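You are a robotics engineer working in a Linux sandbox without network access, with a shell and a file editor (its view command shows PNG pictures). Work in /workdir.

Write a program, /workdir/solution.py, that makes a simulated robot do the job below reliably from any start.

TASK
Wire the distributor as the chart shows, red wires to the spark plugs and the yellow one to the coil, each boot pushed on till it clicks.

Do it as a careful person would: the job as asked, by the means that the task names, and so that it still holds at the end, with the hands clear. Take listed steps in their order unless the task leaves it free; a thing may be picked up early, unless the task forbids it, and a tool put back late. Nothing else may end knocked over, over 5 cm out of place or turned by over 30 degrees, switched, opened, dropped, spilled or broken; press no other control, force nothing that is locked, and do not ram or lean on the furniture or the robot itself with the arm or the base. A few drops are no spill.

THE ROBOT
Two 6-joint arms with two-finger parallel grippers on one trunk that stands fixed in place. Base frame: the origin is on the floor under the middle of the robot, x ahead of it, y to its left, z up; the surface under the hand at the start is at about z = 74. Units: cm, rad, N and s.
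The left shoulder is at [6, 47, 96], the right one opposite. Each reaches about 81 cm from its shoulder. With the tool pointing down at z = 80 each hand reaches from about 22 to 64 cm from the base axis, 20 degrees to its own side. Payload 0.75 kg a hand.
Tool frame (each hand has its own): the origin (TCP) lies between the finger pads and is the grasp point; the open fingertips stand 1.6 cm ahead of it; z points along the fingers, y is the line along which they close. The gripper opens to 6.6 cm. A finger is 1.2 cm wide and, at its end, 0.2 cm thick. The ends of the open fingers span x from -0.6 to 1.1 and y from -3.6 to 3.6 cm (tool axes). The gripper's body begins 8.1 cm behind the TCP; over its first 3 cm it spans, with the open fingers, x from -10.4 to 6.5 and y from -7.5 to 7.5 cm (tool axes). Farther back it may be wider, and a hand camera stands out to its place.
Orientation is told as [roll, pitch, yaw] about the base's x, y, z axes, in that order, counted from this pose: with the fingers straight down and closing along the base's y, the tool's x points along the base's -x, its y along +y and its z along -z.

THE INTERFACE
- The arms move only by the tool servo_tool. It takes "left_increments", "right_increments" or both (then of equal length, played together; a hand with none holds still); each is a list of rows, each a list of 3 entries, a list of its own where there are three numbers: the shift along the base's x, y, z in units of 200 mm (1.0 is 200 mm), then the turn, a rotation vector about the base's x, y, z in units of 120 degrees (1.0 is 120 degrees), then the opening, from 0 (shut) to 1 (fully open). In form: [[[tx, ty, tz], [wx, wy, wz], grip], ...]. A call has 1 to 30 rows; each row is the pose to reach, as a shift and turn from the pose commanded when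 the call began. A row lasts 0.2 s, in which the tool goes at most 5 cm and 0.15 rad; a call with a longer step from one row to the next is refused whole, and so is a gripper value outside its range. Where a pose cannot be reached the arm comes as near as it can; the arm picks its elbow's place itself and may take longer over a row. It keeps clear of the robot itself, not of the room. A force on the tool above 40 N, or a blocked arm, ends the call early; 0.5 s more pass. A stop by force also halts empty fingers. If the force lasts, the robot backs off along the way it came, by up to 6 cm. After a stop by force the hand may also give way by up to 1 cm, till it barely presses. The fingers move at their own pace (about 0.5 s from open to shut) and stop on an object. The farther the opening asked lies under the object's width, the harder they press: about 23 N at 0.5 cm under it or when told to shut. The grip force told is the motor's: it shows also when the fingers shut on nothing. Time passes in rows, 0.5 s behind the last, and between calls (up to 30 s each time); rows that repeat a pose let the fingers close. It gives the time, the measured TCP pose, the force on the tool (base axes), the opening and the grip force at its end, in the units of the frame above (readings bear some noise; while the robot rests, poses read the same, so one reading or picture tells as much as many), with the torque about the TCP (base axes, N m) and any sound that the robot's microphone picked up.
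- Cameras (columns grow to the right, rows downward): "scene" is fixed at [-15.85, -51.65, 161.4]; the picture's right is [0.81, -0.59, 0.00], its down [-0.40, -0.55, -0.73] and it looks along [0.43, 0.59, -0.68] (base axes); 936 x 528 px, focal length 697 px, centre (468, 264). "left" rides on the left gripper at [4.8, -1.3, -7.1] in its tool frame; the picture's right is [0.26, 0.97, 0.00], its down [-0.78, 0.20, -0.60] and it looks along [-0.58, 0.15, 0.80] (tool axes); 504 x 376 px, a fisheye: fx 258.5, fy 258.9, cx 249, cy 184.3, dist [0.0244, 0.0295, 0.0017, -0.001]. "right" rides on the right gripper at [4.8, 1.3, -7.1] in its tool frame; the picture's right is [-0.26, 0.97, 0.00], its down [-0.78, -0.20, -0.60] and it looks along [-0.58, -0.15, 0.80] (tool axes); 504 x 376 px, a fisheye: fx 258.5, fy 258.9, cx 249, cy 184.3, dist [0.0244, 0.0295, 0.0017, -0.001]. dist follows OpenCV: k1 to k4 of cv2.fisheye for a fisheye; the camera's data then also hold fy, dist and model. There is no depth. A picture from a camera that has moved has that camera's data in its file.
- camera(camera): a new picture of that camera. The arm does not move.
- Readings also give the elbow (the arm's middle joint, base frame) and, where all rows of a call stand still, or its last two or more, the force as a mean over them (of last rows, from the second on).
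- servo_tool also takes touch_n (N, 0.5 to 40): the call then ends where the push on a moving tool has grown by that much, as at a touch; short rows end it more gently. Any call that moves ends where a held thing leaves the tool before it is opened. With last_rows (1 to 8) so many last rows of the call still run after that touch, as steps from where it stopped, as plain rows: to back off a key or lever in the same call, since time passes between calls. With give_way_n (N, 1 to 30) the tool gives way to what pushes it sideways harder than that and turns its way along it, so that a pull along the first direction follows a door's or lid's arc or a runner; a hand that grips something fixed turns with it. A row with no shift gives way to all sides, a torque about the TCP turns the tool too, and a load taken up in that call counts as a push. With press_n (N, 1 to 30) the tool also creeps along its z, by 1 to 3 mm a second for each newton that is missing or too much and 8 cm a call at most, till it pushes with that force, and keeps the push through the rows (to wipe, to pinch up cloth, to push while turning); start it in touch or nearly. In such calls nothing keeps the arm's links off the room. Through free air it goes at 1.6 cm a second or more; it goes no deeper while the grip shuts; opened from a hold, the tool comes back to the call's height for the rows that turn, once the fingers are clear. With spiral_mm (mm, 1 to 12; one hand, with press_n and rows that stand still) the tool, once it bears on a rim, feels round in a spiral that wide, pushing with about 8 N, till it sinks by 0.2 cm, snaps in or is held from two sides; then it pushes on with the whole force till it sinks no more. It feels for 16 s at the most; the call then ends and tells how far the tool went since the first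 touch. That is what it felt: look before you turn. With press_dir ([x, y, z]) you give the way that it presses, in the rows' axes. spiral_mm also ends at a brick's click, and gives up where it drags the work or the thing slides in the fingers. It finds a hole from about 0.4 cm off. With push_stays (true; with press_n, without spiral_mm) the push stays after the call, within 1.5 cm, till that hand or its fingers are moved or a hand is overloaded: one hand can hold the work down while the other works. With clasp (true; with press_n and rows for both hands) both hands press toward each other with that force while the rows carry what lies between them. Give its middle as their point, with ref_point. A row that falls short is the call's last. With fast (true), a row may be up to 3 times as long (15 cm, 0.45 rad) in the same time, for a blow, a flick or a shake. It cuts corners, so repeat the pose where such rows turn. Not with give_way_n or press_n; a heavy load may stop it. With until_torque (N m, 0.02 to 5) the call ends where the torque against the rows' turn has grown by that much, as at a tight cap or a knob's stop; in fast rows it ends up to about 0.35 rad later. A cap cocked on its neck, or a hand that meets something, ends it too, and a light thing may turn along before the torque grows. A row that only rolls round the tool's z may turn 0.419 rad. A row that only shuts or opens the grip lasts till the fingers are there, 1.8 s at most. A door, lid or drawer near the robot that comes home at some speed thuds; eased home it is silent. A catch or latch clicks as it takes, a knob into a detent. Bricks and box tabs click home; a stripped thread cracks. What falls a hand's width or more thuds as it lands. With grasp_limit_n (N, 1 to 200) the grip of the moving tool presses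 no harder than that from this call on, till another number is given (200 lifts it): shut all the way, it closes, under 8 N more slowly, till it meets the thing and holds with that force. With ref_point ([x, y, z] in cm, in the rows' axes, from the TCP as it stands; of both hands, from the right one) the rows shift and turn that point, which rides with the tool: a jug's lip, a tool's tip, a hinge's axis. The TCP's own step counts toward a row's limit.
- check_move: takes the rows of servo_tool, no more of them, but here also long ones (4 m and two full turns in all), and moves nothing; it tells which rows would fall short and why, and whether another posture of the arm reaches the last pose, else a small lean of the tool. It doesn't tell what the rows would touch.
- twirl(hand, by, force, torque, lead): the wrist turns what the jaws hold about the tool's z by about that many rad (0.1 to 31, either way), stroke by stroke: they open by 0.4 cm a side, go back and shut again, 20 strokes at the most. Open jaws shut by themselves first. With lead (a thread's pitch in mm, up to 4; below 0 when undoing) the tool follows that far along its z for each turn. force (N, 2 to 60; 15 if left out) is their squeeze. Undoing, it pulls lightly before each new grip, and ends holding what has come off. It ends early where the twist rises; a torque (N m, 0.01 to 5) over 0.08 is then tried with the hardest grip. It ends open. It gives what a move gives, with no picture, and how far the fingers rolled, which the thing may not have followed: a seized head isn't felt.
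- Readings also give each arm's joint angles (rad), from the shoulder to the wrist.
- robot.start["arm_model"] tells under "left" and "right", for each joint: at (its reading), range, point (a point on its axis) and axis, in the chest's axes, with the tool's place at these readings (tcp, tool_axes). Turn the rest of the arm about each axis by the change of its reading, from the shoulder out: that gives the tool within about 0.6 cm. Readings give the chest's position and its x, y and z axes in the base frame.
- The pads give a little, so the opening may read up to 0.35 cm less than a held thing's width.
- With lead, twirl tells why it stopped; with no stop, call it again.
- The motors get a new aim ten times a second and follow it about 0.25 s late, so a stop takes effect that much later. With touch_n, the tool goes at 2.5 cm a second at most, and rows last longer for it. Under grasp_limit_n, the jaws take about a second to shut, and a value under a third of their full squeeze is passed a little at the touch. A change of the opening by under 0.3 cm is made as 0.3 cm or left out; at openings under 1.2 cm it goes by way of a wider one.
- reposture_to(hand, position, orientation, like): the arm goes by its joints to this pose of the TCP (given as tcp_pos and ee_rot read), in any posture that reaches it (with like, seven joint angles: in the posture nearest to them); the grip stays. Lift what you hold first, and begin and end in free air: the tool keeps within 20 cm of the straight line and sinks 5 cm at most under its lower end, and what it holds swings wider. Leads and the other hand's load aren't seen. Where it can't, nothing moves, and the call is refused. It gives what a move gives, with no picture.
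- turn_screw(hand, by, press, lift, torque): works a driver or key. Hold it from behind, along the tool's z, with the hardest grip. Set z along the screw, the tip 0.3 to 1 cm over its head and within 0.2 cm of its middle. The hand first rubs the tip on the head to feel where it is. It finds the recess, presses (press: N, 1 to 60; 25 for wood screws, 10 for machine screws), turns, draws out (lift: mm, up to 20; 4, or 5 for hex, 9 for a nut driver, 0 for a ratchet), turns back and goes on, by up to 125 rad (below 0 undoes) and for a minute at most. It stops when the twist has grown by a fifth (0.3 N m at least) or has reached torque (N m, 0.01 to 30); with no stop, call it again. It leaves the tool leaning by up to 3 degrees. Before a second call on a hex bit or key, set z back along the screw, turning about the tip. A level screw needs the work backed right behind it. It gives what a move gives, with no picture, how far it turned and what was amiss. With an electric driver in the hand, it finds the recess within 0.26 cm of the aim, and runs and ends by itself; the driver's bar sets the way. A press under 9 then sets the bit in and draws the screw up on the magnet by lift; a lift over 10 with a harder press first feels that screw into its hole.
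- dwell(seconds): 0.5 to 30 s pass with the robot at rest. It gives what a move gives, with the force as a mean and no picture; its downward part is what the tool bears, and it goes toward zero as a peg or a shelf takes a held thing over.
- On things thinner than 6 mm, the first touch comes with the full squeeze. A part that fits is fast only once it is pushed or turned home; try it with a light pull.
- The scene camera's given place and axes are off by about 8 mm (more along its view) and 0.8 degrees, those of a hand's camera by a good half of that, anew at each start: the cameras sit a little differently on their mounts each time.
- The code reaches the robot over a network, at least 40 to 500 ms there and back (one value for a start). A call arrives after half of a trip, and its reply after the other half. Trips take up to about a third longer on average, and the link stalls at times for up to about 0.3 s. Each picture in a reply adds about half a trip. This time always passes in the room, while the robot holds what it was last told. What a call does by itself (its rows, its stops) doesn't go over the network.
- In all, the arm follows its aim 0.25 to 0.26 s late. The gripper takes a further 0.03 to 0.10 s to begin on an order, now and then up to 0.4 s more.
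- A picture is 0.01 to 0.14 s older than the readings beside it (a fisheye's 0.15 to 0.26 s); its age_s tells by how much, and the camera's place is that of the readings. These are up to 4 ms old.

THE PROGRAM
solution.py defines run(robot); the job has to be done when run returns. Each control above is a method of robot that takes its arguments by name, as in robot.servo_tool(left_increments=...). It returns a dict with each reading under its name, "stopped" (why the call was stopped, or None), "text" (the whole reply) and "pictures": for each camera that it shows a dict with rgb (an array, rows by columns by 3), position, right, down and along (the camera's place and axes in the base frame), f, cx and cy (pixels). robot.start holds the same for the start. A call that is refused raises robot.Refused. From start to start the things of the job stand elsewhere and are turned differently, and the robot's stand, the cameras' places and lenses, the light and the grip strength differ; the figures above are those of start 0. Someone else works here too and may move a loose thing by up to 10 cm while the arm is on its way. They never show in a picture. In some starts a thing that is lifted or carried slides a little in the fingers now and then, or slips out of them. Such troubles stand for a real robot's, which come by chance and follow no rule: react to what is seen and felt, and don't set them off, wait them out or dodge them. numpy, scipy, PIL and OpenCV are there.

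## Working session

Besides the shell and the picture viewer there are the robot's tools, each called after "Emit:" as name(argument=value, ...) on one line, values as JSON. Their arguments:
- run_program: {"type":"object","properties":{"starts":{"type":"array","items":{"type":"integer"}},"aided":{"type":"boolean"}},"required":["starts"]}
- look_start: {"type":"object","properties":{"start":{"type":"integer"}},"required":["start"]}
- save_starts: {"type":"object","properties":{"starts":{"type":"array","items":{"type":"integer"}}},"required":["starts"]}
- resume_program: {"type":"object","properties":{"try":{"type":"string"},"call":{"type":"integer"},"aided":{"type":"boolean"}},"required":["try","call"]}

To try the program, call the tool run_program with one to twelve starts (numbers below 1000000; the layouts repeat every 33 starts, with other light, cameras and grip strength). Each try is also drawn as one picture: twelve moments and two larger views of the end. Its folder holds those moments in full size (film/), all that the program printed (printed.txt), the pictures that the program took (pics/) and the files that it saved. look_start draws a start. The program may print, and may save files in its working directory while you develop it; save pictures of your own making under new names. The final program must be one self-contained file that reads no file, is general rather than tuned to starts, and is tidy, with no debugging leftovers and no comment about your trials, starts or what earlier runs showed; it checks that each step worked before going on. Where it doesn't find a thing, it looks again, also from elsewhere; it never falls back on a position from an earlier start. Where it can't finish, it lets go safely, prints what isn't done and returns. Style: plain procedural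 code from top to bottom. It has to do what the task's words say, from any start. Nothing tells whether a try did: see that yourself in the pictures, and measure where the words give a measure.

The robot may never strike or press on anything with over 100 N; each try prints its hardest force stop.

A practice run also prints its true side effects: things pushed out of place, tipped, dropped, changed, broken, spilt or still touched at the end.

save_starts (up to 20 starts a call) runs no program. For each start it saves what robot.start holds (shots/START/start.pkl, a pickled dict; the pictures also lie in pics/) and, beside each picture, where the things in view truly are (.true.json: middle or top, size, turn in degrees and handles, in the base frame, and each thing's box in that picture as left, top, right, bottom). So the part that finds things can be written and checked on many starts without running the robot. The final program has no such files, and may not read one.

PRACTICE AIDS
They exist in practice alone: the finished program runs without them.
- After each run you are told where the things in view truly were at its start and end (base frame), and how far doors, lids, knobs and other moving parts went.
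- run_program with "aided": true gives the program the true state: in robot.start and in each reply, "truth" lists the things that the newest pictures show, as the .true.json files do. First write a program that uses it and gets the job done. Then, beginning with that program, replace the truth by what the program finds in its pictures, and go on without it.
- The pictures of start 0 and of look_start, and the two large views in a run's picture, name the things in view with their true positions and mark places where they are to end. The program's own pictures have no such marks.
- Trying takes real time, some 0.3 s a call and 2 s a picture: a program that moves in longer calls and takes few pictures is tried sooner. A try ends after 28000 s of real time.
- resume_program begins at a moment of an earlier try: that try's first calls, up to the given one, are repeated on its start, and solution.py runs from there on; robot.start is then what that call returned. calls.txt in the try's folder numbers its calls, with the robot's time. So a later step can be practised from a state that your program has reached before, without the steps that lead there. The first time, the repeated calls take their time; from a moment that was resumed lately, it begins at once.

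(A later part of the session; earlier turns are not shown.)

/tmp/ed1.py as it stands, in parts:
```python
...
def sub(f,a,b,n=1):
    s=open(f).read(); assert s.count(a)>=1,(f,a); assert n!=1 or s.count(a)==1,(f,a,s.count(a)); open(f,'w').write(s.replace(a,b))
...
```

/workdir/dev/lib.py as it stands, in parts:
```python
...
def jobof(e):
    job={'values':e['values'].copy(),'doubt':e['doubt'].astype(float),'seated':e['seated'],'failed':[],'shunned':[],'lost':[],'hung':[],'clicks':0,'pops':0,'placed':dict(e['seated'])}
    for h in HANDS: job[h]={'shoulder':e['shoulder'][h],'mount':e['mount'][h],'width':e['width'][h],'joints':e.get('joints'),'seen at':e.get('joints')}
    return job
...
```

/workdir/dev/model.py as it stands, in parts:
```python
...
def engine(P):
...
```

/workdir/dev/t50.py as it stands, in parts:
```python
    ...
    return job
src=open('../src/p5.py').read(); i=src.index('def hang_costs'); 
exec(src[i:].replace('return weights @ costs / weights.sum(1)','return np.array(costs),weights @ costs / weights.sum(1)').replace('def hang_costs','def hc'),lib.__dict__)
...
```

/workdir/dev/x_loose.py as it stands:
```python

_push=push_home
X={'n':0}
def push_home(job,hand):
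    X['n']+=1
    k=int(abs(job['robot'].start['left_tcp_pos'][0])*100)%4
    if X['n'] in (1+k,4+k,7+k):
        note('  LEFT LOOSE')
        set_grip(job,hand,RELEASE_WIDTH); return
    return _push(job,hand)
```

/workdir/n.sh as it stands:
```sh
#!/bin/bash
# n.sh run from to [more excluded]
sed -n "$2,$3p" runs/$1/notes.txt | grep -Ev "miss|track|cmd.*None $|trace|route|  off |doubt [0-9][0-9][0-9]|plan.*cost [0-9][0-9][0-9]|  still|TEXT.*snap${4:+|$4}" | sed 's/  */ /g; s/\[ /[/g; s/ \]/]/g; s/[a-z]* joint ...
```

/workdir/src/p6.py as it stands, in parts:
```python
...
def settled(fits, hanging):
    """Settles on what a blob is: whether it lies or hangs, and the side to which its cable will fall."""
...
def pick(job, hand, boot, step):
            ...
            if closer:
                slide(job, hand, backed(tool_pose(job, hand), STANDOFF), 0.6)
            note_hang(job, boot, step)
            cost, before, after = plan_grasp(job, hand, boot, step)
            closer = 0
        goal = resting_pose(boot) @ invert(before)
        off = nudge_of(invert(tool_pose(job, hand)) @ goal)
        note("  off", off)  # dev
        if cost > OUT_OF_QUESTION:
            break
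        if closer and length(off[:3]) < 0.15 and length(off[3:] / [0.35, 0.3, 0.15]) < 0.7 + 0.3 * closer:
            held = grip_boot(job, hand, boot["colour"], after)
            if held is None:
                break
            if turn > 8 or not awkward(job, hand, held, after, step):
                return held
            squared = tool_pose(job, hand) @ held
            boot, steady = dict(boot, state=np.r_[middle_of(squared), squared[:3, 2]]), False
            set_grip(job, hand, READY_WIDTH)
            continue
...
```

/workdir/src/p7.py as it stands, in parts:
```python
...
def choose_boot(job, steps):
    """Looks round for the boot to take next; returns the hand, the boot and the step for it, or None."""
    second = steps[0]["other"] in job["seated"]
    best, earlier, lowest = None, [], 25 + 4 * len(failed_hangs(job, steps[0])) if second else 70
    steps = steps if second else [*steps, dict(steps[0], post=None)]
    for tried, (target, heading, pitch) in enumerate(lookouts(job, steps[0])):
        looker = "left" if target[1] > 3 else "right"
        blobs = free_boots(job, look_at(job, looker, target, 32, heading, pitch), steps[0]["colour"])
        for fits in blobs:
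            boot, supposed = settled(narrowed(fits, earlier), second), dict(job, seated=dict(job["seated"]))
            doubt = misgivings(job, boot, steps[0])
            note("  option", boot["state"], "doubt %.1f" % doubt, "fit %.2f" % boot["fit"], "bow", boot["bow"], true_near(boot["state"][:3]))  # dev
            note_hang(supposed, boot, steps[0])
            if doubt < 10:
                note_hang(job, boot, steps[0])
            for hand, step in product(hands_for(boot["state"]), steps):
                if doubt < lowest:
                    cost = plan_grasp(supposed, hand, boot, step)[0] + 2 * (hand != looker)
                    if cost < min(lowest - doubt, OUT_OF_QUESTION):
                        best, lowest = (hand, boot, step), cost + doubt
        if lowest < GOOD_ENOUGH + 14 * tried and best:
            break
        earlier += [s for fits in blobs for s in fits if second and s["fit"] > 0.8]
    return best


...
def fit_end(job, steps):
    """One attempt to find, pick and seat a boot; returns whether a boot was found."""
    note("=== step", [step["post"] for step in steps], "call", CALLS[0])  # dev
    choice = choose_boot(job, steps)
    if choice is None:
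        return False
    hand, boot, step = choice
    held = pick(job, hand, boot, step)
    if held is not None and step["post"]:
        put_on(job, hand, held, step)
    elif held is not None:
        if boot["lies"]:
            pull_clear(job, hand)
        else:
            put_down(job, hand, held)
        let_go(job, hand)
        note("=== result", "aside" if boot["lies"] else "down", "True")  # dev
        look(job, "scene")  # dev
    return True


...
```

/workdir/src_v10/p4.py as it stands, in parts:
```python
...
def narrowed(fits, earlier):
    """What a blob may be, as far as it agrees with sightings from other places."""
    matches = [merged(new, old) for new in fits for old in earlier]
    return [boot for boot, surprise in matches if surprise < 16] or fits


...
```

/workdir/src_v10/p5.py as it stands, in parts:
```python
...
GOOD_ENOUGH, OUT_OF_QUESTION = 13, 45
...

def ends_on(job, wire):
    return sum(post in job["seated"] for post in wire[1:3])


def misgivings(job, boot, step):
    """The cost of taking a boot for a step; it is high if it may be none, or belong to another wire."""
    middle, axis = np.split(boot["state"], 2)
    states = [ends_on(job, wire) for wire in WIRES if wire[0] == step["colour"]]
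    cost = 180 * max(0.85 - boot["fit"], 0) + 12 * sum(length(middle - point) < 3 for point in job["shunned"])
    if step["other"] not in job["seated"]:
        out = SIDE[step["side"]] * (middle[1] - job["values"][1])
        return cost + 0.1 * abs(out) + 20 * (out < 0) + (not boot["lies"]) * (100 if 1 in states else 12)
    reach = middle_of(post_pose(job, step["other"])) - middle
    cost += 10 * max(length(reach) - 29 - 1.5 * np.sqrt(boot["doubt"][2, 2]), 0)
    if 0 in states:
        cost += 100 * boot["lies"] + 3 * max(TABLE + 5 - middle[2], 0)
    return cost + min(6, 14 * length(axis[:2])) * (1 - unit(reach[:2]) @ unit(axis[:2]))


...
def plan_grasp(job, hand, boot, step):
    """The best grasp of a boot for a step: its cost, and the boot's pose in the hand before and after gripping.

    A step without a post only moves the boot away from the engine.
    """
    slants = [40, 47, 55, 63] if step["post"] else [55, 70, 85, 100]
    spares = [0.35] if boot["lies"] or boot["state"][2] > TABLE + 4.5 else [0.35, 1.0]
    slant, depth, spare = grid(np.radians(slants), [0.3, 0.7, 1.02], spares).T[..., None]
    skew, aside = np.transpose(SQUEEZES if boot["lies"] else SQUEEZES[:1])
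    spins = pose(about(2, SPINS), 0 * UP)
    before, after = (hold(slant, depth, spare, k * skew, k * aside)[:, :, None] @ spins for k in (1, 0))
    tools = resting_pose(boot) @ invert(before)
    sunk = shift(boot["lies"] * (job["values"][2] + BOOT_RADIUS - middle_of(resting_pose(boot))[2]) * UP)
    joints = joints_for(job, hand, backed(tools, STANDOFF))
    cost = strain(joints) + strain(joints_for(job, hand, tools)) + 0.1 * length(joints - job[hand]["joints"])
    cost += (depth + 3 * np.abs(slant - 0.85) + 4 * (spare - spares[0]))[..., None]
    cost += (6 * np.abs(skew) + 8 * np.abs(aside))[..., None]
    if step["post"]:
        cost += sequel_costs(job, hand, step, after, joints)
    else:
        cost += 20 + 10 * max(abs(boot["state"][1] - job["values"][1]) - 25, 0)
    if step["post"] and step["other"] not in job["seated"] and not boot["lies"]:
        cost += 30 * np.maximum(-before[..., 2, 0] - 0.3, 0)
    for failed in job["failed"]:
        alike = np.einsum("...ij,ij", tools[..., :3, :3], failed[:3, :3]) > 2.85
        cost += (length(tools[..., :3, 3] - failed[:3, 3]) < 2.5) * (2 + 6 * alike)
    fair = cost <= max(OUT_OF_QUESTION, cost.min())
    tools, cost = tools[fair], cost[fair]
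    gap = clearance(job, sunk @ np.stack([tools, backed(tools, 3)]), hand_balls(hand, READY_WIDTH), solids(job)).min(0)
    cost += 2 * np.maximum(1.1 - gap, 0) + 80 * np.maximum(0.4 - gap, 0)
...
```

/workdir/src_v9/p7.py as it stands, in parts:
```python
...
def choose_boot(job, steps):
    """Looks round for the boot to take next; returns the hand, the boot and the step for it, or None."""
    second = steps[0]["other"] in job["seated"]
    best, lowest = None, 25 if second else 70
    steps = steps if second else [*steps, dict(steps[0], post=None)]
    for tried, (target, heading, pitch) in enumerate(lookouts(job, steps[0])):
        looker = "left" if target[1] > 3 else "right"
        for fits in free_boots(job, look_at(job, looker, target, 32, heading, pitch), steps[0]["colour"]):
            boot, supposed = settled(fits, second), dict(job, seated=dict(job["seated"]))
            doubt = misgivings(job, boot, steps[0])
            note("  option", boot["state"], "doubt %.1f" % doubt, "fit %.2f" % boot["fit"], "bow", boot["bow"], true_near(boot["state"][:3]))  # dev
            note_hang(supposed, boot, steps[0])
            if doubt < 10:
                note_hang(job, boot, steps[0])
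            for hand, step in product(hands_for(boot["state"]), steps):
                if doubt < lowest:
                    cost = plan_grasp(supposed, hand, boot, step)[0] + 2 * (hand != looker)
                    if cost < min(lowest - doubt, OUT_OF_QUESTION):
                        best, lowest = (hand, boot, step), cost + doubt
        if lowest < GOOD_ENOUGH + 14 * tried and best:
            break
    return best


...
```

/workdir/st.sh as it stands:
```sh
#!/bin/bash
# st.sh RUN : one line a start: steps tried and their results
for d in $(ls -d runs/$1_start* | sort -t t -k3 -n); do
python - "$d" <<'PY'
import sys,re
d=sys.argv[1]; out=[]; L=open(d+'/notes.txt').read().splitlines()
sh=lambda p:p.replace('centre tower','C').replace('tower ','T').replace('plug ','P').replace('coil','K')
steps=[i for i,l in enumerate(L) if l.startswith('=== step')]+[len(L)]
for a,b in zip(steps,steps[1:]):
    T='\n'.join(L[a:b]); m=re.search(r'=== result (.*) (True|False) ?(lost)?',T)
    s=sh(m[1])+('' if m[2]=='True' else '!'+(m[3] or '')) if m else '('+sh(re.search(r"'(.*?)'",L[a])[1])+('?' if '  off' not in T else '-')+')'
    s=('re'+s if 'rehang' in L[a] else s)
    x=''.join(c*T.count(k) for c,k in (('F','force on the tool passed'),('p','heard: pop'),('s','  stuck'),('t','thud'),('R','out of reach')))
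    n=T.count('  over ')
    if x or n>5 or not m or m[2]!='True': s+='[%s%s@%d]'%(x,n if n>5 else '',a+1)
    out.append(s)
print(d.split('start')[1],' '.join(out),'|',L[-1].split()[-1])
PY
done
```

```bash
cd /workdir && W=190 ./n.sh 037_start336 812 975 'miss|still|track|route' | head -90
```

```text
=== step ['centre tower', 'coil'] call 271
 option [37.49 2.39 86.58 -0.34 0.56 0.76] doubt 12.7 fit 0.98  TRUE [37.4, 3.0, 85.7] y134 t109
 plan left [37.49 2.39 86.58 -0.34 0.56 0.76] cost 14.4 slant 47 depth 0.3 roll 70 gap 1.11
 plan left [37.49 2.39 86.58 -0.34 0.56 0.76] cost 4.9 slant 47 depth 0.3 roll 80 gap 1.05
 plan left [37.49 2.39 86.58 -0.34 0.56 0.76] cost 21.0 slant 55 depth 0.3 roll 60 gap 1.20
 plan right [37.49 2.39 86.58 -0.34 0.56 0.76] cost 14.1 slant 47 depth 0.3 roll 70 gap 1.11
 plan right [37.49 2.39 86.58 -0.34 0.56 0.76] cost 4.2 slant 47 depth 0.3 roll 90 gap 1.08
 plan right [37.49 2.39 86.58 -0.34 0.56 0.76] cost 20.8 slant 55 depth 0.3 roll 50 gap 1.42
 option [37.77 2.75 85.69 0.79 -0.23 0.56] doubt 12.7 fit 0.96  TRUE [37.4, 3.0, 85.7] y134 t109
 plan left [37.77 2.75 85.69 0.79 -0.23 0.56] cost 33.5 slant 63 depth 1.0 roll 340 gap 0.95
 plan left [37.77 2.75 85.69 0.79 -0.23 0.56] cost 37.7 slant 63 depth 1.0 roll 340 gap 0.95
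 plan left [37.77 2.75 85.69 0.79 -0.23 0.56] cost 23.5 slant 85 depth 0.7 roll 340 gap 0.77
 plan right [37.77 2.75 85.69 0.79 -0.23 0.56] cost 60.2 slant 63 depth 1.0 roll 340 gap 0.95
 plan right [37.77 2.75 85.69 0.79 -0.23 0.56] cost 21.9 slant 63 depth 1.0 roll 340 gap 0.95
 plan right [37.77 2.75 85.69 0.79 -0.23 0.56] cost 23.6 slant 85 depth 0.7 roll 340 gap 0.77
 plan right [37.49 2.39 86.58 -0.34 0.56 0.76] cost 4.3 slant 47 depth 0.3 roll 70 gap 1.11
 moved? [(([37.82, 2.7 , 85.79, 0.06, 0.85, -0.18]), 31), (([37.61, 2.4 , 85.99, -0.29, 0.65, 0.13]), 49), (([37.84, 2.71, 85.78, 0.06, 0.86, -0.19]), 31), (([37.85, 2.72, 85.77, 0.05, 0.85,
=== step ['centre tower', 'coil'] call 278
 option [43.82 31.64 74.49 -0.14 -0.95 0.28] doubt 22.2 fit 0.91  TRUE [42.3, 31.0, 75.3] y145 t75
 plan left [43.82 31.64 74.49 -0.14 -0.95 0.28] cost 63.5 slant 63 depth 0.7 aside -0.5 roll 280 gap -0.16
 plan left [43.82 31.64 74.49 -0.14 -0.95 0.28] cost 82.2 slant 63 depth 0.7 aside -0.5 roll 280 gap -0.16
 plan left [43.82 31.64 74.49 -0.14 -0.95 0.28] cost 24.4 slant 85 depth 1.0 roll 290 gap 0.50
 option [37.95 3.29 85. 0.1 -0.18 0.98] doubt 12.6 fit 0.92  TRUE [37.4, 3.0, 85.7] y134 t109
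 plan left [37.95 3.29 85. 0.1 -0.18 0.98] cost 46.8 slant 40 depth 1.0 roll 280 gap -0.10
 plan left [37.95 3.29 85. 0.1 -0.18 0.98] cost 59.3 slant 55 depth 1.0 roll 340 gap 0.03
 plan left [37.95 3.29 85. 0.1 -0.18 0.98] cost 61.4 slant 55 depth 1.0 roll 340 gap 0.03
 plan right [37.95 3.29 85. 0.1 -0.18 0.98] cost 11.6 slant 40 depth 1.0 roll 230 gap 0.54
 plan right [37.95 3.29 85. 0.1 -0.18 0.98] cost 28.0 slant 40 depth 1.0 roll 230 gap 0.54
 plan right [37.95 3.29 85. 0.1 -0.18 0.98] cost 67.9 slant 55 depth 1.0 roll 280 gap -0.12
 plan right [37.95 3.29 85. 0.1 -0.18 0.98] cost 11.6 slant 40 depth 1.0 roll 230 gap 0.54
 moved? [(([36.37, 3.66, 86.43, 0.15, 0.21, -0.12]), 241), (([36.39, 3.46, 86.73, 0.3 , 0.57, -0.28]), 229), (([38.04, 3.18, 85.56, 0.14, 0.73, -0.21]), 55)] TRUE [37.4, 3.0, 85.7] y134 t109
=== step ['centre tower', 'coil'] call 284
 option [37.91 2.66 85.78 -0.05 0.71 0.7] doubt 24.7 fit 0.91  TRUE [37.4, 3.0, 85.7] y134 t109
 plan left [37.91 2.66 85.78 -0.05 0.71 0.7] cost 20.0 slant 55 depth 0.7 roll 60 gap 0.67
 plan left [37.91 2.66 85.78 -0.05 0.71 0.7] cost 19.3 slant 55 depth 0.3 roll 60 gap 0.55
 plan left [37.91 2.66 85.78 -0.05 0.71 0.7] cost 25.3 slant 55 depth 0.7 roll 40 gap 1.11
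 plan right [37.91 2.66 85.78 -0.05 0.71 0.7] cost 20.3 slant 63 depth 0.3 roll 70 gap 0.45
 plan right [37.91 2.66 85.78 -0.05 0.71 0.7] cost 9.8 slant 63 depth 0.3 roll 30 gap 1.10
 plan right [37.91 2.66 85.78 -0.05 0.71 0.7] cost 25.2 slant 55 depth 0.7 roll 40 gap 1.11
 plan right [37.91 2.66 85.78 -0.05 0.71 0.7] cost 9.8 slant 63 depth 0.3 roll 30 gap 1.10
 again [37.94 2.82 85.72 0.1 0.87 -0.11] surprise 19.4 fit 0.92 lying 782.7 TRUE [37.4, 3.0, 85.7] y134 t109
=== step ['centre tower', 'coil'] call 292
 option [37.64 2.52 86.17 -0.45 0.59 0.67] doubt 24.7 fit 0.93  TRUE [37.4, 3.0, 85.7] y134 t109
 plan left [37.64 2.52 86.17 -0.45 0.59 0.67] cost 29.3 slant 63 depth 1.0 roll 60 gap 0.93
 plan left [37.64 2.52 86.17 -0.45 0.59 0.67] cost 27.2 slant 63 depth 1.0 roll 70 gap 1.09
 plan left [37.64 2.52 86.17 -0.45 0.59 0.67] cost 40.2 slant 70 depth 1.0 roll 80 gap 0.39
 plan right [37.64 2.52 86.17 -0.45 0.59 0.67] cost 20.1 slant 47 depth 0.3 roll 70 gap 1.08
 plan right [37.64 2.52 86.17 -0.45 0.59 0.67] cost 10.2 slant 47 depth 0.3 roll 70 gap 1.08
 plan right [37.64 2.52 86.17 -0.45 0.59 0.67] cost 26.8 slant 55 depth 0.3 roll 60 gap 1.20
 option [37.9 2.34 86.05 0.56 -0.11 0.82] doubt 24.7 fit 0.92  TRUE [37.4, 3.0, 85.7] y134 t109
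 plan left [37.9 2.34 86.05 0.56 -0.11 0.82] cost 16.8 slant 55 depth 1.0 roll 340 gap 0.68
 plan left [37.9 2.34 86.05 0.56 -0.11 0.82] cost 26.6 slant 63 depth 0.3 roll 340 gap 0.41
 plan left [37.9 2.34 86.05 0.56 -0.11 0.82] cost 28.8 slant 70 depth 0.3 roll 0 gap 0.50
 plan right [37.9 2.34 86.05 0.56 -0.11 0.82] cost 25.3 slant 55 depth 1.0 roll 280 gap 0.30
 plan right [37.9 2.34 86.05 0.56 -0.11 0.82] cost 13.2 slant 63 depth 0.3 roll 340 gap 0.41
 plan right [37.9 2.34 86.05 0.56 -0.11 0.82] cost 28.9 slant 70 depth 0.3 roll 0 gap 0.50
 option [37.86 2.99 85.55 0.33 -0.48 0.82] doubt 24.7 fit 0.96  TRUE [37.4, 3.0, 85.7] y134 t109
 plan left [37.86 2.99 85.55 0.33 -0.48 0.82] cost 9.4 slant 63 depth 1.0 roll 310 gap 1.03
 plan left [37.86 2.99 85.55 0.33 -0.48 0.82] cost 26.0 slant 47 depth 1.0 roll 320 gap 0.96
 plan left [37.86 2.99 85.55 0.33 -0.48 0.82] cost 28.1 slant 55 depth 0.7 roll 310 gap 0.75
 plan right [37.86 2.99 85.55 0.33 -0.48 0.82] cost 32.2 slant 63 depth 1.0 roll 300 gap 0.53
 plan right [37.86 2.99 85.55 0.33 -0.48 0.82] cost 14.4 slant 55 depth 1.0 roll 330 gap 0.76
 plan right [37.86 2.99 85.55 0.33 -0.48 0.82] cost 28.2 slant 55 depth 0.7 roll 310 gap 0.75
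 plan right [37.64 2.52 86.17 -0.45 0.59 0.67] cost 10.3 slant 47 depth 0.3 roll 70 gap 1.08
 again [37.81 2.68 85.82 0.05 0.84 -0.18] surprise 23.9 fit 0.88 lying 1012.9 TRUE [37.4, 3.0, 85.7] y134 t109
=== step ['centre tower', 'coil'] call 300
 option [38.13 2.81 85.12 -0.11 0.63 0.77] doubt 24.7 fit 0.92  TRUE [37.4, 3.0, 85.7] y134 t109
 plan left [38.13 2.81 85.12 -0.11 0.63 0.77] cost 24.4 slant 55 depth 0.7 roll 60 gap 0.43
 plan left [38.13 2.81 85.12 -0.11 0.63 0.77] cost 22.7 slant 63 depth 1.0 roll 70 gap 0.34
 plan left [38.13 2.81 85.12 -0.11 0.63 0.77] cost 29.8 slant 55 depth 0.7 roll 40 gap 0.86
 plan right [38.13 2.81 85.12 -0.11 0.63 0.77] cost 25.1 slant 47 depth 1.0 roll 60 gap 0.40
 plan right [38.13 2.81 85.12 -0.11 0.63 0.77] cost 14.6 slant 63 depth 1.0 roll 30 gap 1.18
 plan right [38.13 2.81 85.12 -0.11 0.63 0.77] cost 29.7 slant 55 depth 0.7 roll 40 gap 0.86
 plan right [38.13 2.81 85.12 -0.11 0.63 0.77] cost 14.5 slant 63 depth 1.0 roll 30 gap 1.18
 again [37.98 2.85 85.68 0.12 0.84 -0.15] surprise 23.5 fit 0.93 lying 844.8 TRUE [37.4, 3.0, 85.7] y134 t109
=== step ['centre tower', 'coil'] call 308
```

```bash
cd /workdir && W=170 ./n.sh 037_start334 768 940 'miss|still|track|route' | grep -v "cost [4-9][0-9]\.\|cost [0-9][0-9][0-9]" | head -50;  echo ......; W=170 ./n.sh 037_start334 1695 1920 'miss|still|track|route' | grep -v "cost [4-9][0-9]\.\|cost [0-9][0-9][0-9]" | head -60
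```

```text
=== step ['tower 4', 'plug 4'] call 250
 option [47.65 3.93 86.59 0.31 -0.93 0.21] doubt 53.1 fit 0.62  TRUE [48.0, 7.4, 82.7] y130 t102
 plan left [47.65 3.93 86.59 0.31 -0.93 0.21] cost 23.1 slant 85 depth 0.7 roll 310 gap 1.07
 plan right [47.65 3.93 86.59 0.31 -0.93 0.21] cost 37.9 slant 47 depth 1.0 roll 320 gap 0.75
 plan right [47.65 3.93 86.59 0.31 -0.93 0.21] cost 22.3 slant 55 depth 1.0 roll 330 gap 1.74
 option [68.87 -6.81 65.56 -0.36 -0.89 0.28] doubt 29.0 fit 0.70  TRUE [64.6, -16.0, 75.1] y-131 t82
 option [55.1 -16.35 86.31 -0.57 0.49 0.66] doubt 54.3 fit 0.63  TRUE [63.1, -16.9, 75.3] y127 t76
 plan right [55.1 -16.35 86.31 -0.57 0.49 0.66] cost 10.1 slant 47 depth 0.3 roll 120 gap 3.06
 plan right [55.1 -16.35 86.31 -0.57 0.49 0.66] cost 4.5 slant 47 depth 0.3 roll 110 gap 4.69
 plan right [55.1 -16.35 86.31 -0.57 0.49 0.66] cost 35.2 slant 55 depth 0.3 roll 20 gap 8.60
 option [44.66 -6.57 91.69 -0.01 -0.98 0.21] doubt 34.5 fit 0.73  TRUE [52.7, 6.0, 85.5] y-20 t2
 plan left [44.66 -6.57 91.69 -0.01 -0.98 0.21] cost 22.4 slant 85 depth 0.3 roll 300 gap 3.24
 plan right [44.66 -6.57 91.69 -0.01 -0.98 0.21] cost 6.1 slant 40 depth 0.3 roll 230 gap 4.83
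 plan right [44.66 -6.57 91.69 -0.01 -0.98 0.21] cost 8.2 slant 40 depth 0.3 roll 70 gap 4.74
 plan right [44.66 -6.57 91.69 -0.01 -0.98 0.21] cost 20.9 slant 55 depth 0.3 roll 290 gap 4.10
 option [54.53 -3.17 83.83 0.04 -0.91 0.41] doubt 53.4 fit 0.63  TRUE [52.7, 6.0, 85.5] y-20 t2
 plan right [44.66 -6.57 91.69 -0.01 -0.98 0.21] cost 6.1 slant 40 depth 0.3 roll 230 gap 4.83
 moved? [(([48.69, -1.62, 83.55, -0.18, 0.25, -0.14]), 609)] TRUE [52.7, 6.0, 85.5] y-20 t2
=== step ['tower 4', 'plug 4'] call 261
 option [63.04 -9.26 77.14 0.52 -0.83 -0.21] doubt 14.4 fit 0.78  TRUE [65.7, -20.2, 74.9] y-102 t90
 option [63.55 -9.66 70.69 -0.29 0.95 0.1] doubt 22.1 fit 0.74  TRUE [64.6, -16.0, 75.1] y-131 t82
 option [57.58 -18.42 85.98 -0.65 0.44 0.62] doubt 80.5 fit 0.49  TRUE [63.1, -16.9, 75.3] y127 t76
 option [47.75 -4.23 90.03 -0.02 -0.99 0.1] doubt 15.0 fit 0.84  TRUE [52.7, 6.0, 85.5] y-20 t2
 plan left [47.75 -4.23 90.03 -0.02 -0.99 0.1] cost 22.4 slant 85 depth 0.3 roll 300 gap 1.23
 plan right [47.75 -4.23 90.03 -0.02 -0.99 0.1] cost 6.2 slant 55 depth 1.0 roll 270 gap 1.69
 plan right [47.75 -4.23 90.03 -0.02 -0.99 0.1] cost 18.1 slant 40 depth 0.3 roll 50 gap 4.20
 plan right [47.75 -4.23 90.03 -0.02 -0.99 0.1] cost 20.9 slant 55 depth 0.3 roll 290 gap 2.32
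 option [62.25 -11.81 74.29 -0.2 0.94 -0.28] doubt 19.0 fit 0.76  TRUE [64.6, -16.0, 75.1] y-131 t82
 option [57.93 -20.98 84.85 -0.6 0.36 0.72] doubt 52.4 fit 0.64  TRUE [63.1, -16.9, 75.3] y127 t76
 plan right [47.75 -4.23 90.03 -0.02 -0.99 0.1] cost 6.2 slant 55 depth 1.0 roll 270 gap 1.69
 moved? [(([48.19, 0.58, 84.51, 0.1 , -0.63, 0.1]), 217), (([48.17, 0.74, 84.23, -0. , -0.74, 0.18]), 209), (([48.12, -5.04, 86.43, -0.03, -0.63, 0.11]), 278), (([48.25, 
=== step ['tower 4', 'plug 4'] call 273
 option [54.16 -6.68 87.35 -0.4 0.88 0.25] doubt 36.7 fit 0.72  TRUE [52.7, 6.0, 85.5] y-20 t2
 plan right [54.16 -6.68 87.35 -0.4 0.88 0.25] cost 34.7 slant 55 depth 1.0 roll 40 gap 1.57
 plan right [54.16 -6.68 87.35 -0.4 0.88 0.25] cost 16.4 slant 63 depth 1.0 roll 50 gap 1.24
 plan right [54.16 -6.68 87.35 -0.4 0.88 0.25] cost 20.8 slant 55 depth 0.3 roll 40 gap 1.34
 option [40.12 18.73 85.34 0.74 -0.61 0.3] doubt 73.4 fit 0.62  TRUE [44.0, 12.8, 87.0] y36 t8
 option [58.88 -7.55 78.99 0.41 -0.82 -0.41] doubt 42.8 fit 0.62  TRUE [63.1, -16.9, 75.3] y127 t76
 option [56.39 -19.29 86.63 -0.55 0.27 0.79] doubt 44.3 fit 0.69  TRUE [63.1, -16.9, 75.3] y127 t76
 plan right [56.39 -19.29 86.63 -0.55 0.27 0.79] cost 10.4 slant 47 depth 0.3 roll 120 gap 8.17
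 plan right [56.39 -19.29 86.63 -0.55 0.27 0.79] cost 5.1 slant 40 depth 0.3 roll 110 gap 10.08
 option [54.78 -16.17 85.32 -0.59 0.49 0.64] doubt 54.8 fit 0.63  TRUE [63.1, -16.9, 75.3] y127 t76
 plan right [56.39 -19.29 86.63 -0.55 0.27 0.79] cost 5.1 slant 40 depth 0.3 roll 110 gap 10.08
 moved? [] TRUE [63.1, -16.9, 75.3] y127 t76
=== step ['tower 4', 'plug 4'] call 287
......
=== step ['tower 2', 'plug 2'] call 535
 option [47.95 15.62 88.71 0.37 0.71 0.6] doubt 46.3 fit 0.66  TRUE [44.1, 12.6, 87.0] y31 t2
 plan left [47.95 15.62 88.71 0.37 0.71 0.6] cost 3.3 slant 47 depth 1.0 roll 100 gap 2.13
 plan left [47.95 15.62 88.71 0.37 0.71 0.6] cost 21.6 slant 63 depth 0.7 roll 110 gap 1.73
 plan left [47.95 15.62 88.71 0.37 0.71 0.6] cost 21.0 slant 55 depth 0.3 roll 80 gap 1.75
 option [48.06 13.95 86. 0.46 0.8 0.37] doubt 25.4 fit 0.78  TRUE [44.1, 12.6, 87.0] y31 t2
 plan left [48.06 13.95 86. 0.46 0.8 0.37] cost 5.3 slant 47 depth 1.0 roll 70 gap 1.45
 plan left [48.06 13.95 86. 0.46 0.8 0.37] cost 26.0 slant 40 depth 0.3 roll 350 gap 0.84
 plan left [48.06 13.95 86. 0.46 0.8 0.37] cost 23.0 slant 55 depth 0.3 roll 60 gap 1.05
 option [46.23 14.63 87.25 -0.74 0.6 0.31] doubt 14.4 fit 0.84  TRUE [44.1, 12.6, 87.0] y31 t2
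 plan left [46.23 14.63 87.25 -0.74 0.6 0.31] cost 14.6 slant 40 depth 1.0 roll 300 gap 0.94
 plan left [46.23 14.63 87.25 -0.74 0.6 0.31] cost 22.4 slant 55 depth 1.0 roll 290 gap 1.18
 plan left [46.23 14.63 87.25 -0.74 0.6 0.31] cost 14.6 slant 40 depth 1.0 roll 300 gap 0.94
 moved? [] TRUE [44.1, 12.6, 87.0] y31 t2
=== step ['tower 2', 'plug 2'] call 545
 option [46.62 15.64 88.36 -0.66 0.66 0.36] doubt 54.8 fit 0.68  TRUE [44.1, 12.6, 87.0] y31 t2
 plan left [46.62 15.64 88.36 -0.66 0.66 0.36] cost 23.8 slant 40 depth 0.3 roll 90 gap 0.29
 plan left [46.62 15.64 88.36 -0.66 0.66 0.36] cost 18.1 slant 40 depth 1.0 roll 300 gap 1.91
 plan left [46.62 15.64 88.36 -0.66 0.66 0.36] cost 23.0 slant 55 depth 0.3 roll 280 gap 1.14
 option [62.69 -4.96 70.17 0.33 -0.94 -0.06] doubt 55.7 fit 0.66  TRUE [64.7, -16.1, 75.2] y-136 t82
 option [47.69 -1.82 91.67 0.19 -0.97 0.17] doubt 94.4 fit 0.51  TRUE [41.0, -2.5, 87.9] y-119 t1
 option [46.38 -4.39 91.49 0.15 -0.98 0.15] doubt 66.4 fit 0.67  TRUE [41.0, -2.5, 87.9] y-119 t1
 plan left [46.38 -4.39 91.49 0.15 -0.98 0.15] cost 32.4 slant 85 depth 1.0 roll 290 gap 0.36
 plan right [46.38 -4.39 91.49 0.15 -0.98 0.15] cost 23.3 slant 47 depth 1.0 roll 20 gap 3.05
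 plan right [46.38 -4.39 91.49 0.15 -0.98 0.15] cost 20.9 slant 55 depth 0.3 roll 340 gap 2.46
 option [61.73 -6.47 76.2 0.13 -0.99 -0.09] doubt 39.7 fit 0.75  TRUE [64.7, -16.1, 75.2] y-136 t82
=== step ['tower 2', 'plug 2'] call 566
 option [48.69 15.08 89.72 0.43 0.61 0.67] doubt 40.9 fit 0.69  TRUE [44.1, 12.6, 87.0] y31 t2
 plan left [48.69 15.08 89.72 0.43 0.61 0.67] cost 3.3 slant 47 depth 1.0 roll 100 gap 2.37
 plan left [48.69 15.08 89.72 0.43 0.61 0.67] cost 21.6 slant 63 depth 1.0 roll 110 gap 1.24
 plan left [48.69 15.08 89.72 0.43 0.61 0.67] cost 21.2 slant 55 depth 0.3 roll 110 gap 1.54
 option [48.37 15.23 87.33 0.52 0.72 0.46] doubt 25.9 fit 0.84  TRUE [44.1, 12.6, 87.0] y31 t2
 plan left [48.37 15.23 87.33 0.52 0.72 0.46] cost 5.3 slant 47 depth 0.7 roll 90 gap 1.25
 plan left [48.37 15.23 87.33 0.52 0.72 0.46] cost 27.6 slant 40 depth 1.0 roll 20 gap 2.64
 plan left [48.37 15.23 87.33 0.52 0.72 0.46] cost 22.9 slant 55 depth 0.3 roll 70 gap 2.14
 plan left [48.37 15.23 87.33 0.52 0.72 0.46] cost 5.2 slant 47 depth 0.7 roll 90 gap 1.25
 moved? [(([44.99, 19.01, 91.43, 0.72, 0.32, 0.08]), 441), (([43.89, 17.32, 91.33, 0.85, -0.1 , -0.09]), 624), (([45.3 , 11.98, 87.82, 0.25, -0.45, -0.02]), 480), (([44.9
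=== step ['tower 2', 'plug 2'] call 574
 option [46.35 15.67 87.47 -0.71 0.64 0.29] doubt 68.5 fit 0.67  TRUE [44.1, 12.6, 87.0] y31 t2
 plan left [46.35 15.67 87.47 -0.71 0.64 0.29] cost 37.7 slant 40 depth 1.0 roll 90 gap 0.10
 plan left [46.35 15.67 87.47 -0.71 0.64 0.29] cost 21.8 slant 40 depth 1.0 roll 300 gap 1.38
 plan left [46.35 15.67 87.47 -0.71 0.64 0.29] cost 26.8 slant 70 depth 1.0 roll 310 gap 1.16
 option [48.96 -5.8 92.43 0.24 -0.97 0.09] doubt 83.3 fit 0.57  TRUE [52.7, -2.1, 85.5] y-45 t3
 option [63.65 -15.22 76.13 -0.51 0.83 0.23] doubt 22.5 fit 0.91  TRUE [64.7, -16.1, 75.2] y-136 t82
 option [60.52 -8.84 85.41 -0.67 0.73 -0.13] doubt 36.5 fit 0.84  TRUE [52.7, -2.1, 85.5] y-45 t3
 plan right [60.52 -8.84 85.41 -0.67 0.73 -0.13] cost 22.5 slant 85 depth 0.3 roll 40 gap 1.38
 moved? [] TRUE [52.7, -2.1, 85.5] y-45 t3
=== step ['tower 2', 'plug 2'] call 595
```

```bash
cd /workdir && cat > /tmp/e.py <<'EOF'
exec(open('/tmp/ed1.py').read())
sub('src/p7.py','''            boot, supposed = settled(narrowed(fits, earlier), second), dict(job, seated=dict(job["seated"]))
''','''            boot, supposed = settled(fits, second), dict(job, seated=dict(job["seated"]))
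            if second or not boot["lies"]:
                boot = settled(narrowed(fits, earlier), second)
''')
sub('src/p7.py','''for s in fits if second and s["fit"] > 0.8]''','''for s in fits if s["fit"] > 0.8]''')
sub('src/p5.py','''        return cost + 0.1 * abs(out) + 20 * (out < 0) + (not boot["lies"]) * (100 if 1 in states else 12)
''','''        unsure = 100 if 1 in states else 6 + 12 * np.sqrt(np.trace(boot["doubt"][:3, :3]))
        return cost + 0.1 * abs(out) + 20 * (out < 0) + unsure * (not boot["lies"])
''')
sub('src/p5.py','''        cost += 20 + 10 * max(abs(boot["state"][1] - job["values"][1]) - 25, 0)
''','''        cost += 20 if by_engine(job, boot) or not boot["lies"] else 30
''')
sub('src/p5.py','''def ends_on(job, wire):''','''def by_engine(job, boot):
    """Whether a boot lies so near the engine that a short pull outward may make room to grip it."""
    return boot["lies"] and abs(boot["state"][1] - job["values"][1]) < 26 and job["searches"] < 4


def ends_on(job, wire):''')
sub('src/p7.py','''        if boot["lies"]:
            pull_clear''','''        if by_engine(job, boot):
            pull_clear''')
sub('src/p7.py','''"aside" if boot["lies"] else''','''"aside" if by_engine(job, boot) else''')
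sub('src/p6.py','''        if cost > OUT_OF_QUESTION:
            break
''','''        if cost > OUT_OF_QUESTION:
            job["shunned"].append(spot)
            break
''')
sub('src/p5.py','''    A step without a post only moves the boot away from the engine.''','''    A step without a post only lays the wire out elsewhere.''')
EOF
python /tmp/e.py; sed -i "s/'clicks':0,'pops':0,/'clicks':0,'pops':0,'searches':0,/" dev/lib.py; python build.py dev dev/x_loose.py
```

```text
(no output)
```

Emit:
run_program(starts=[332,333,334,336,337,338], aided=true)

```text
start 332: the program ran to its end; ended at 1992 s after 792 calls; force stops 1, the hardest at 40 N; side effects: none; picture: runs/038_start332/film.png
truly, at the start (base frame, cm): red plug wire middle [40.3, 31.5, 74.4]; red boot middle [25.7, 27.6, 74.9], turned -84.0 degrees; red boot middle [55.4, 30.9, 74.9], turned -83.0 degrees; red plug wire middle [41.1, 38.5, 74.4]; red boot middle [27.1, 32.7, 74.9], turned -77.0 degrees; red boot middle [56.1, 39.5, 74.9], turned -77.0 degrees; red plug wire middle [42.7, 45.5, 74.4]; red boot middle [28.0, 42.4, 74.9], turned -87.0 degrees; red boot middle [57.8, 43.8, 74.9], turned -87.0 degrees; red plug wire middle [48.6, -12.5, 74.4]; red boot middle [33.5, -11.3, 74.9], turned -85.0 degrees; red boot middle [63.2, -8.7, 74.9], turned -85.0 degrees; yellow coil wire middle [40.6, -23.2, 74.4]; yellow boot middle [26.7, -17.2, 74.9], turned -104.0 degrees; yellow boot middle [55.6, -24.4, 74.9], turned -104.0 degrees
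truly, at the end (base frame, cm): red plug wire middle [42.9, 1.9, 94.2]; red boot middle [47.7, -2.0, 85.5], turned -35.0 degrees; red plug wire middle [41.5, 7.1, 93.6]; red boot middle [47.7, 6.0, 85.5], turned -4.0 degrees; red plug wire middle [40.8, 10.5, 94.1]; red boot middle [47.7, 14.0, 85.5], turned 15.0 degrees; red plug wire middle [52.0, -4.5, 80.6]; red boot middle [43.2, 7.7, 83.0], turned -115.0 degrees; red boot middle [62.0, -14.4, 75.1], turned -128.0 degrees; yellow coil wire middle [20.2, -0.4, 61.4]; yellow boot middle [21.5, 1.1, 46.0], turned -105.0 degrees
Not done: no boot on the tower 1
Not done: no boot on the centre tower
Not done: no boot on the coil
Not done: no boot on the plug 1

start 333: the program ran to its end; ended at 1436 s after 650 calls; force stops 1, the hardest at 40 N; side effects: none; picture: runs/038_start333/film.png
truly, at the start (base frame, cm): red plug wire middle [37.9, 40.7, 74.4]; red boot middle [22.9, 39.8, 74.9], turned -96.0 degrees; red boot middle [52.5, 36.8, 74.9], turned -96.0 degrees; red plug wire middle [36.0, 46.1, 74.4]; red boot middle [21.1, 44.0, 74.9], turned -91.0 degrees; red boot middle [50.9, 43.4, 74.9], turned -91.0 degrees; red plug wire middle [36.5, 55.3, 74.4]; red boot middle [21.4, 54.1, 74.9], turned -95.0 degrees; red boot middle [51.1, 51.7, 74.9], turned -95.0 degrees; red plug wire middle [44.2, -9.9, 74.4]; red boot middle [29.3, -7.8, 74.9], turned -89.0 degrees; red boot middle [59.1, -7.1, 74.9], turned -89.0 degrees; yellow coil wire middle [37.7, -21.4, 74.4]; yellow boot middle [22.9, -24.4, 74.9], turned -69.0 degrees; yellow boot middle [50.8, -13.9, 74.9], turned -69.0 degrees; wiring chart middle [71.3, 52.8, 87.3], turned -82.0 degrees
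truly, at the end (base frame, cm): red plug wire middle [38.5, 14.6, 94.6]; red boot middle [42.8, 11.0, 85.5], turned -47.0 degrees; red boot middle [34.0, 17.7, 87.0], turned 130.0 degrees; red plug wire middle [35.3, 23.2, 93.6]; red boot middle [28.9, 17.6, 86.9], turned -84.0 degrees; red boot middle [42.8, 27.0, 85.5], turned 44.0 degrees; red plug wire middle [34.8, 17.8, 93.4]; red boot middle [28.9, 12.4, 86.9], turned -84.0 degrees; red boot middle [42.7, 19.0, 85.5], turned -22.0 degrees; red plug wire middle [39.6, 7.4, 94.3]; red boot middle [34.1, 12.4, 86.9], turned -57.0 degrees; red boot middle [42.7, 2.8, 85.6], turned 101.0 degrees; yellow coil wire middle [30.9, 9.4, 94.8]; yellow boot middle [31.0, 2.5, 87.9], turned 47.0 degrees; yellow boot middle [31.6, 15.0, 88.2], turned 116.0 degrees

start 334: the program ran to its end; ended at 1888 s after 807 calls; force stops 1, the hardest at 40 N; side effects: none; picture: runs/038_start334/film.png
truly, at the start (base frame, cm): red plug wire middle [49.3, 35.4, 74.4]; red boot middle [34.3, 34.2, 74.9], turned -94.0 degrees; red boot middle [64.0, 31.8, 74.9], turned -95.0 degrees; red plug wire middle [47.3, 42.2, 74.4]; red boot middle [32.3, 41.2, 74.9], turned -96.0 degrees; red boot middle [61.9, 38.3, 74.9], turned -96.0 degrees; red plug wire middle [48.1, 51.6, 74.4]; red boot middle [33.8, 46.6, 74.9], turned -80.0 degrees; red boot middle [63.2, 51.9, 74.9], turned -80.0 degrees; red plug wire middle [53.8, -15.1, 74.4]; red boot middle [39.2, -11.4, 74.9], turned -95.0 degrees; red boot middle [68.8, -13.9, 74.9], turned -95.0 degrees; yellow coil wire middle [50.3, -19.7, 74.4]; yellow boot middle [35.4, -16.9, 74.9], turned -92.0 degrees; yellow boot middle [65.2, -17.7, 74.9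], turned -92.0 degrees
truly, at the end (base frame, cm): red plug wire middle [44.8, 13.0, 93.4]; red boot middle [38.9, 7.5, 86.9], turned -63.0 degrees; red boot middle [52.7, 14.0, 85.5], turned -27.0 degrees; red plug wire middle [47.0, 8.4, 82.7]; red boot middle [48.1, -4.8, 77.9], turned -44.0 degrees; red boot middle [48.9, 21.0, 77.9], turned 25.0 degrees; red plug wire middle [49.1, 9.7, 94.5]; red boot middle [52.7, 6.0, 85.5], turned -52.0 degrees; red boot middle [44.1, 12.7, 86.9], turned 148.0 degrees; red plug wire middle [48.1, 2.2, 94.2]; red boot middle [44.1, 7.4, 86.9], turned 4.0 degrees; red boot middle [52.7, -2.0, 85.5], turned -163.0 degrees; yellow coil wire middle [39.7, 3.8, 95.9]; yellow boot middle [41.5, 10.0, 88.1], turned -113.0 degrees; yellow boot middle [41.0, -2.5, 87.9], turned 126.0 degrees
Not done: no boot on the tower 1
Not done: no boot on the plug 1

start 336: the program ran to its end; ended at 1215 s after 566 calls; force stops 0; side effects: none; picture: runs/038_start336/film.png
truly, at the start (base frame, cm): red plug wire middle [40.4, 36.8, 74.4]; red boot middle [25.5, 34.5, 74.9], turned -90.0 degrees; red boot middle [55.3, 34.4, 74.9], turned -90.0 degrees; red plug wire middle [42.0, 42.3, 74.4]; red boot middle [27.1, 40.5, 74.9], turned -92.0 degrees; red boot middle [56.8, 39.4, 74.9], turned -92.0 degrees; red plug wire middle [40.7, 52.5, 74.4]; red boot middle [26.9, 46.5, 74.9], turned -75.0 degrees; red boot middle [55.8, 54.0, 74.9], turned -75.0 degrees; red plug wire middle [53.3, -14.1, 74.4]; red boot middle [38.2, -14.2, 74.9], turned -80.0 degrees; red boot middle [67.6, -9.1, 74.9], turned -80.0 degrees; yellow coil wire middle [42.8, -22.3, 74.4]; yellow boot middle [28.4, -17.8, 74.9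], turned -98.0 degrees; yellow boot middle [57.9, -22.0, 74.9], turned -98.0 degrees; wiring chart middle [73.5, 41.7, 87.3], turned -85.0 degrees
truly, at the end (base frame, cm): red plug wire middle [40.9, 10.8, 94.1]; red boot middle [33.9, 7.4, 86.9], turned -151.0 degrees; red boot middle [47.7, 14.0, 85.5], turned 21.0 degrees; red plug wire middle [43.6, 8.7, 94.5]; red boot middle [39.1, 12.6, 86.9], turned 114.0 degrees; red boot middle [47.7, 5.9, 85.5], turned -77.0 degrees; red plug wire middle [44.4, 2.3, 94.3]; red boot middle [47.6, -2.2, 85.6], turned -80.0 degrees; red boot middle [39.1, 7.4, 86.9], turned 109.0 degrees; red plug wire middle [52.4, -4.9, 80.8]; red boot middle [43.3, 7.0, 82.8], turned -118.0 degrees; red boot middle [63.1, -13.9, 75.2], turned -121.0 degrees; yellow coil wire middle [34.6, 2.5, 95.4]; yellow boot middle [36.5, 10.0, 88.1], turned -59.0 degrees; yellow boot middle [36.1, -2.5, 87.9], turned -116.0 degrees
Not done: no boot on the tower 1
Not done: no boot on the plug 1

start 337: the program ran to its end; ended at 1701 s after 716 calls; force stops 1, the hardest at 47 N; side effects: none; picture: runs/038_start337/film.png
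truly, at the start (base frame, cm): red plug wire middle [35.1, 40.8, 74.4]; red boot middle [20.5, 37.0, 74.9], turned -84.0 degrees; red boot middle [50.2, 39.9, 74.9], turned -84.0 degrees; red plug wire middle [35.4, 48.8, 74.4]; red boot middle [20.6, 45.8, 74.9], turned -88.0 degrees; red boot middle [50.4, 47.0, 74.9], turned -88.0 degrees; red plug wire middle [37.0, 57.2, 74.4]; red boot middle [22.2, 54.6, 74.9], turned -89.0 degrees; red boot middle [52.0, 55.1, 74.9], turned -89.0 degrees; red plug wire middle [37.6, -12.0, 74.4]; red boot middle [22.7, -9.7, 74.9], turned -90.0 degrees; red boot middle [52.5, -9.5, 74.9], turned -90.0 degrees; yellow coil wire middle [37.6, -19.5, 74.4]; yellow boot middle [22.5, -18.7, 74.9], turned -84.0 degrees; yellow boot middle [52.1, -15.5, 74.9], turned -84.0 degrees; wiring chart middle [68.4, 51.5, 87.3], turned -88.0 degrees
truly, at the end (base frame, cm): red plug wire middle [39.0, 15.7, 94.1]; red boot middle [42.7, 11.0, 85.5], turned -77.0 degrees; red boot middle [34.1, 17.4, 87.0], turned -88.0 degrees; red plug wire middle [38.9, 7.3, 94.4]; red boot middle [42.8, 3.0, 85.5], turned -70.0 degrees; red boot middle [34.1, 12.4, 86.9], turned 96.0 degrees; red plug wire middle [35.5, 16.6, 93.9]; red boot middle [28.8, 12.4, 87.0], turned -165.0 degrees; red boot middle [42.7, 19.1, 85.6], turned 15.0 degrees; red plug wire middle [47.2, 0.2, 80.5]; red boot middle [38.5, 12.4, 83.0], turned -118.0 degrees; red boot middle [57.5, -9.5, 75.1], turned -130.0 degrees; yellow coil wire middle [31.0, 8.6, 96.2]; yellow boot middle [31.5, 15.0, 88.1], turned -90.0 degrees; yellow boot middle [31.1, 2.4, 87.9], turned 116.0 degrees; wiring chart middle [68.4, 51.5, 87.3], turned -88.0 degrees
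Not done: no boot on the tower 1
Not done: no boot on the plug 1

start 338: the program ran to its end; ended at 1882 s after 740 calls; force stops 0; side effects: none; picture: runs/038_start338/film.png
truly, at the start (base frame, cm): red plug wire middle [44.6, 36.2, 74.4]; red boot middle [29.9, 32.8, 74.9], turned -86.0 degrees; red boot middle [59.6, 34.8, 74.9], turned -86.0 degrees; red plug wire middle [47.0, 40.6, 74.4]; red boot middle [32.2, 37.5, 74.9], turned -87.0 degrees; red boot middle [62.0, 39.0, 74.9], turned -87.0 degrees; red plug wire middle [49.2, 51.4, 74.4]; red boot middle [34.4, 54.5, 74.9], turned -111.0 degrees; red boot middle [62.2, 43.8, 74.9], turned -111.0 degrees; red plug wire middle [47.5, -15.0, 74.4]; red boot middle [32.5, -13.7, 74.9], turned -86.0 degrees; red boot middle [62.2, -11.4, 74.9], turned -85.0 degrees; yellow coil wire middle [49.2, -22.9, 74.4]; yellow boot middle [34.3, -25.3, 74.9], turned -72.0 degrees; yellow boot middle [62.6, -16.0, 74.9], turned -72.0 degrees
truly, at the end (base frame, cm): red plug wire middle [44.7, 12.8, 93.4]; red boot middle [38.9, 7.4, 86.9], turned -68.0 degrees; red boot middle [52.7, 14.0, 85.5], turned -14.0 degrees; red plug wire middle [33.1, -1.8, 77.5]; red boot middle [22.6, -11.4, 72.0], turned -139.0 degrees; red boot middle [42.0, 7.8, 85.2], turned -132.0 degrees; red plug wire middle [46.8, 7.9, 94.1]; red boot middle [52.7, 6.0, 85.5], turned 0.0 degrees; red boot middle [44.1, 12.7, 87.0], turned 60.0 degrees; red plug wire middle [47.0, 0.9, 93.9]; red boot middle [43.9, 7.4, 87.0], turned -73.0 degrees; red boot middle [52.8, -2.0, 85.5], turned -157.0 degrees; yellow coil wire middle [39.4, 4.0, 95.8]; yellow boot middle [41.5, 10.0, 88.1], turned -141.0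 degrees; yellow boot middle [41.0, -2.5, 87.9], turned 112.0 degrees
Not done: no boot on the tower 1
Not done: no boot on the plug 1
```

```bash
cd /workdir; ./st.sh 038 | sort -n | cut -c1-800; n=$(grep -n "=== step \['tower 1" runs/038_start336/notes.txt | head -1 | cut -d: -f1); W=170 ./n.sh 038_start336 $n $((n+120)) 'miss|still|track|route' | head -50
```

```text
332 P3 T3 T4!lost[s@252] aside aside T4 P4 K!lost[s@771] K[FF@872] (C?)[@973] reK[p@1082] (C-)[@1159] (C?)[@1207] reC!lost[pt@1320] (C-)[@1359] (C-)[@1414] (C-)[@1473] (C?)[@1530] (C?)[@1574] T2!lost[s@1631] P2 T2 (T1?)[@1892] (T1?)[@1979] (T1?)[@2064] (T1?)[@2135] (T1?)[@2220] (T1?)[@2299] | 792
333 P3 T3 T4 P4!lost[s@335] P4 K C!lost[s@595] re(C?)[@679] (C?)[@704] reK[ps6@785] (C-)[@915] (C?)[@962] reC!lost[ps@1038] reC[FF@1122] K T2 P2 T1 P1 | 650
334 T3 P3 T4![p@223] (T3?)[@311] reP3!lost[ps@428] T3 P3 P4![FFptR@687] T3!lost[s@767] reT3!lost[sss9@857] reT3[ss9@1023] P4 T4 K C T2 P2 (T1-)[@1728] (T1?)[@1814] (T1?)[@1920] (T1-)[@2035] (T1?)[@2115] (T1?)[@2205] (T1?)[@2308] (T1?)[@2399] | 807
336 T3 P3 (T4-)[@239] T4!lost[s@288] aside T4 P4 K!lost[s@724] K C T2!lost[s@1015] P2 T2 (T1?)[@1306] (T1?)[@1392] (T1?)[@1491] (T1?)[@1573] (T1?)[@1671] (T1?)[@1757] | 566
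337 P3!lost[s@61] P3![FFt10@173] P3 (T3?)[@437] reP3[p@547] T3!lost[s@626] reT3[s14@714] T4!lost[s@882] T4 P4 K C aside P2 T2 (T1?)[@1655] (T1?)[@1754] (T1?)[@1847] (T1?)[@1926] (T1?)[@2028] (T1?)[@2117] | 716
338 T3!lost[s@55] T3 P3 T4!lost[s@335] (T4-)[@438] (T4-)[@511] (T4-)[@560] down P4 T4 K!lost[s@949] (C-)[@1036] (C-)[@1088] (C-)[@1114] (C-)[@1172] down C K T2!lost[@1536] T2 P2 (T1-)[@1732] (T1-)[@1788] (T1-)[@1830] (T1-)[@1869] (T1?)[@1916] (T1?)[@1985] (T1?)[@2050] (T1-)[@2102] (T1?)[@2174] (T1?)[@2241] | 740
=== step ['tower 1', 'plug 1'] call 444
 option [43.71 8.75 84.56 0.49 0.52 0.7] doubt 49.4 fit 0.88  TRUE [43.3, 7.0, 82.8] y-118 t101
 option [63.89 -14.64 74.59 -0.7 0.63 0.34] doubt 22.4 fit 0.96  TRUE [63.1, -13.9, 75.2] y-121 t81
 plan right [63.89 -14.64 74.59 -0.7 0.63 0.34] cost 69.0 slant 85 depth 1.0 aside 0.5 roll 320 gap -0.00
 option [43.87 6.33 83.26 0.56 -0.82 0.1] doubt 45.6 fit 0.95  TRUE [43.3, 7.0, 82.8] y-118 t101
 option [43.88 6.33 83.19 0.56 -0.79 0.01] doubt 38.6 fit 0.88  TRUE [43.3, 7.0, 82.8] y-118 t101
 option [64.16 -14.53 74.46 -0.71 0.63 0.31] doubt 22.4 fit 0.97  TRUE [63.1, -13.9, 75.2] y-121 t81
 plan right [64.16 -14.53 74.46 -0.71 0.63 0.31] cost 75.1 slant 100 depth 1.0 aside 0.5 roll 320 gap -0.05
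 option [43.83 6.31 83.17 0.52 -0.82 0.03] doubt 41.5 fit 0.89  TRUE [43.3, 7.0, 82.8] y-118 t101
=== step ['tower 1', 'plug 1'] call 465
 option [44.34 4.7 81.56 0.38 0.61 0.7] doubt 62.1 fit 0.96  TRUE [43.3, 7.0, 82.8] y-118 t101
 option [63.99 -14.61 74.41 -0.65 0.74 0.17] doubt 22.4 fit 0.99  TRUE [63.1, -13.9, 75.2] y-121 t81
 plan right [63.99 -14.61 74.41 -0.65 0.74 0.17] cost 72.3 slant 85 depth 1.0 aside 0.5 roll 320 gap -0.03
 option [43.96 6.63 82.86 0.7 -0.69 -0.17] doubt 30.1 fit 0.94  TRUE [43.3, 7.0, 82.8] y-118 t101
```

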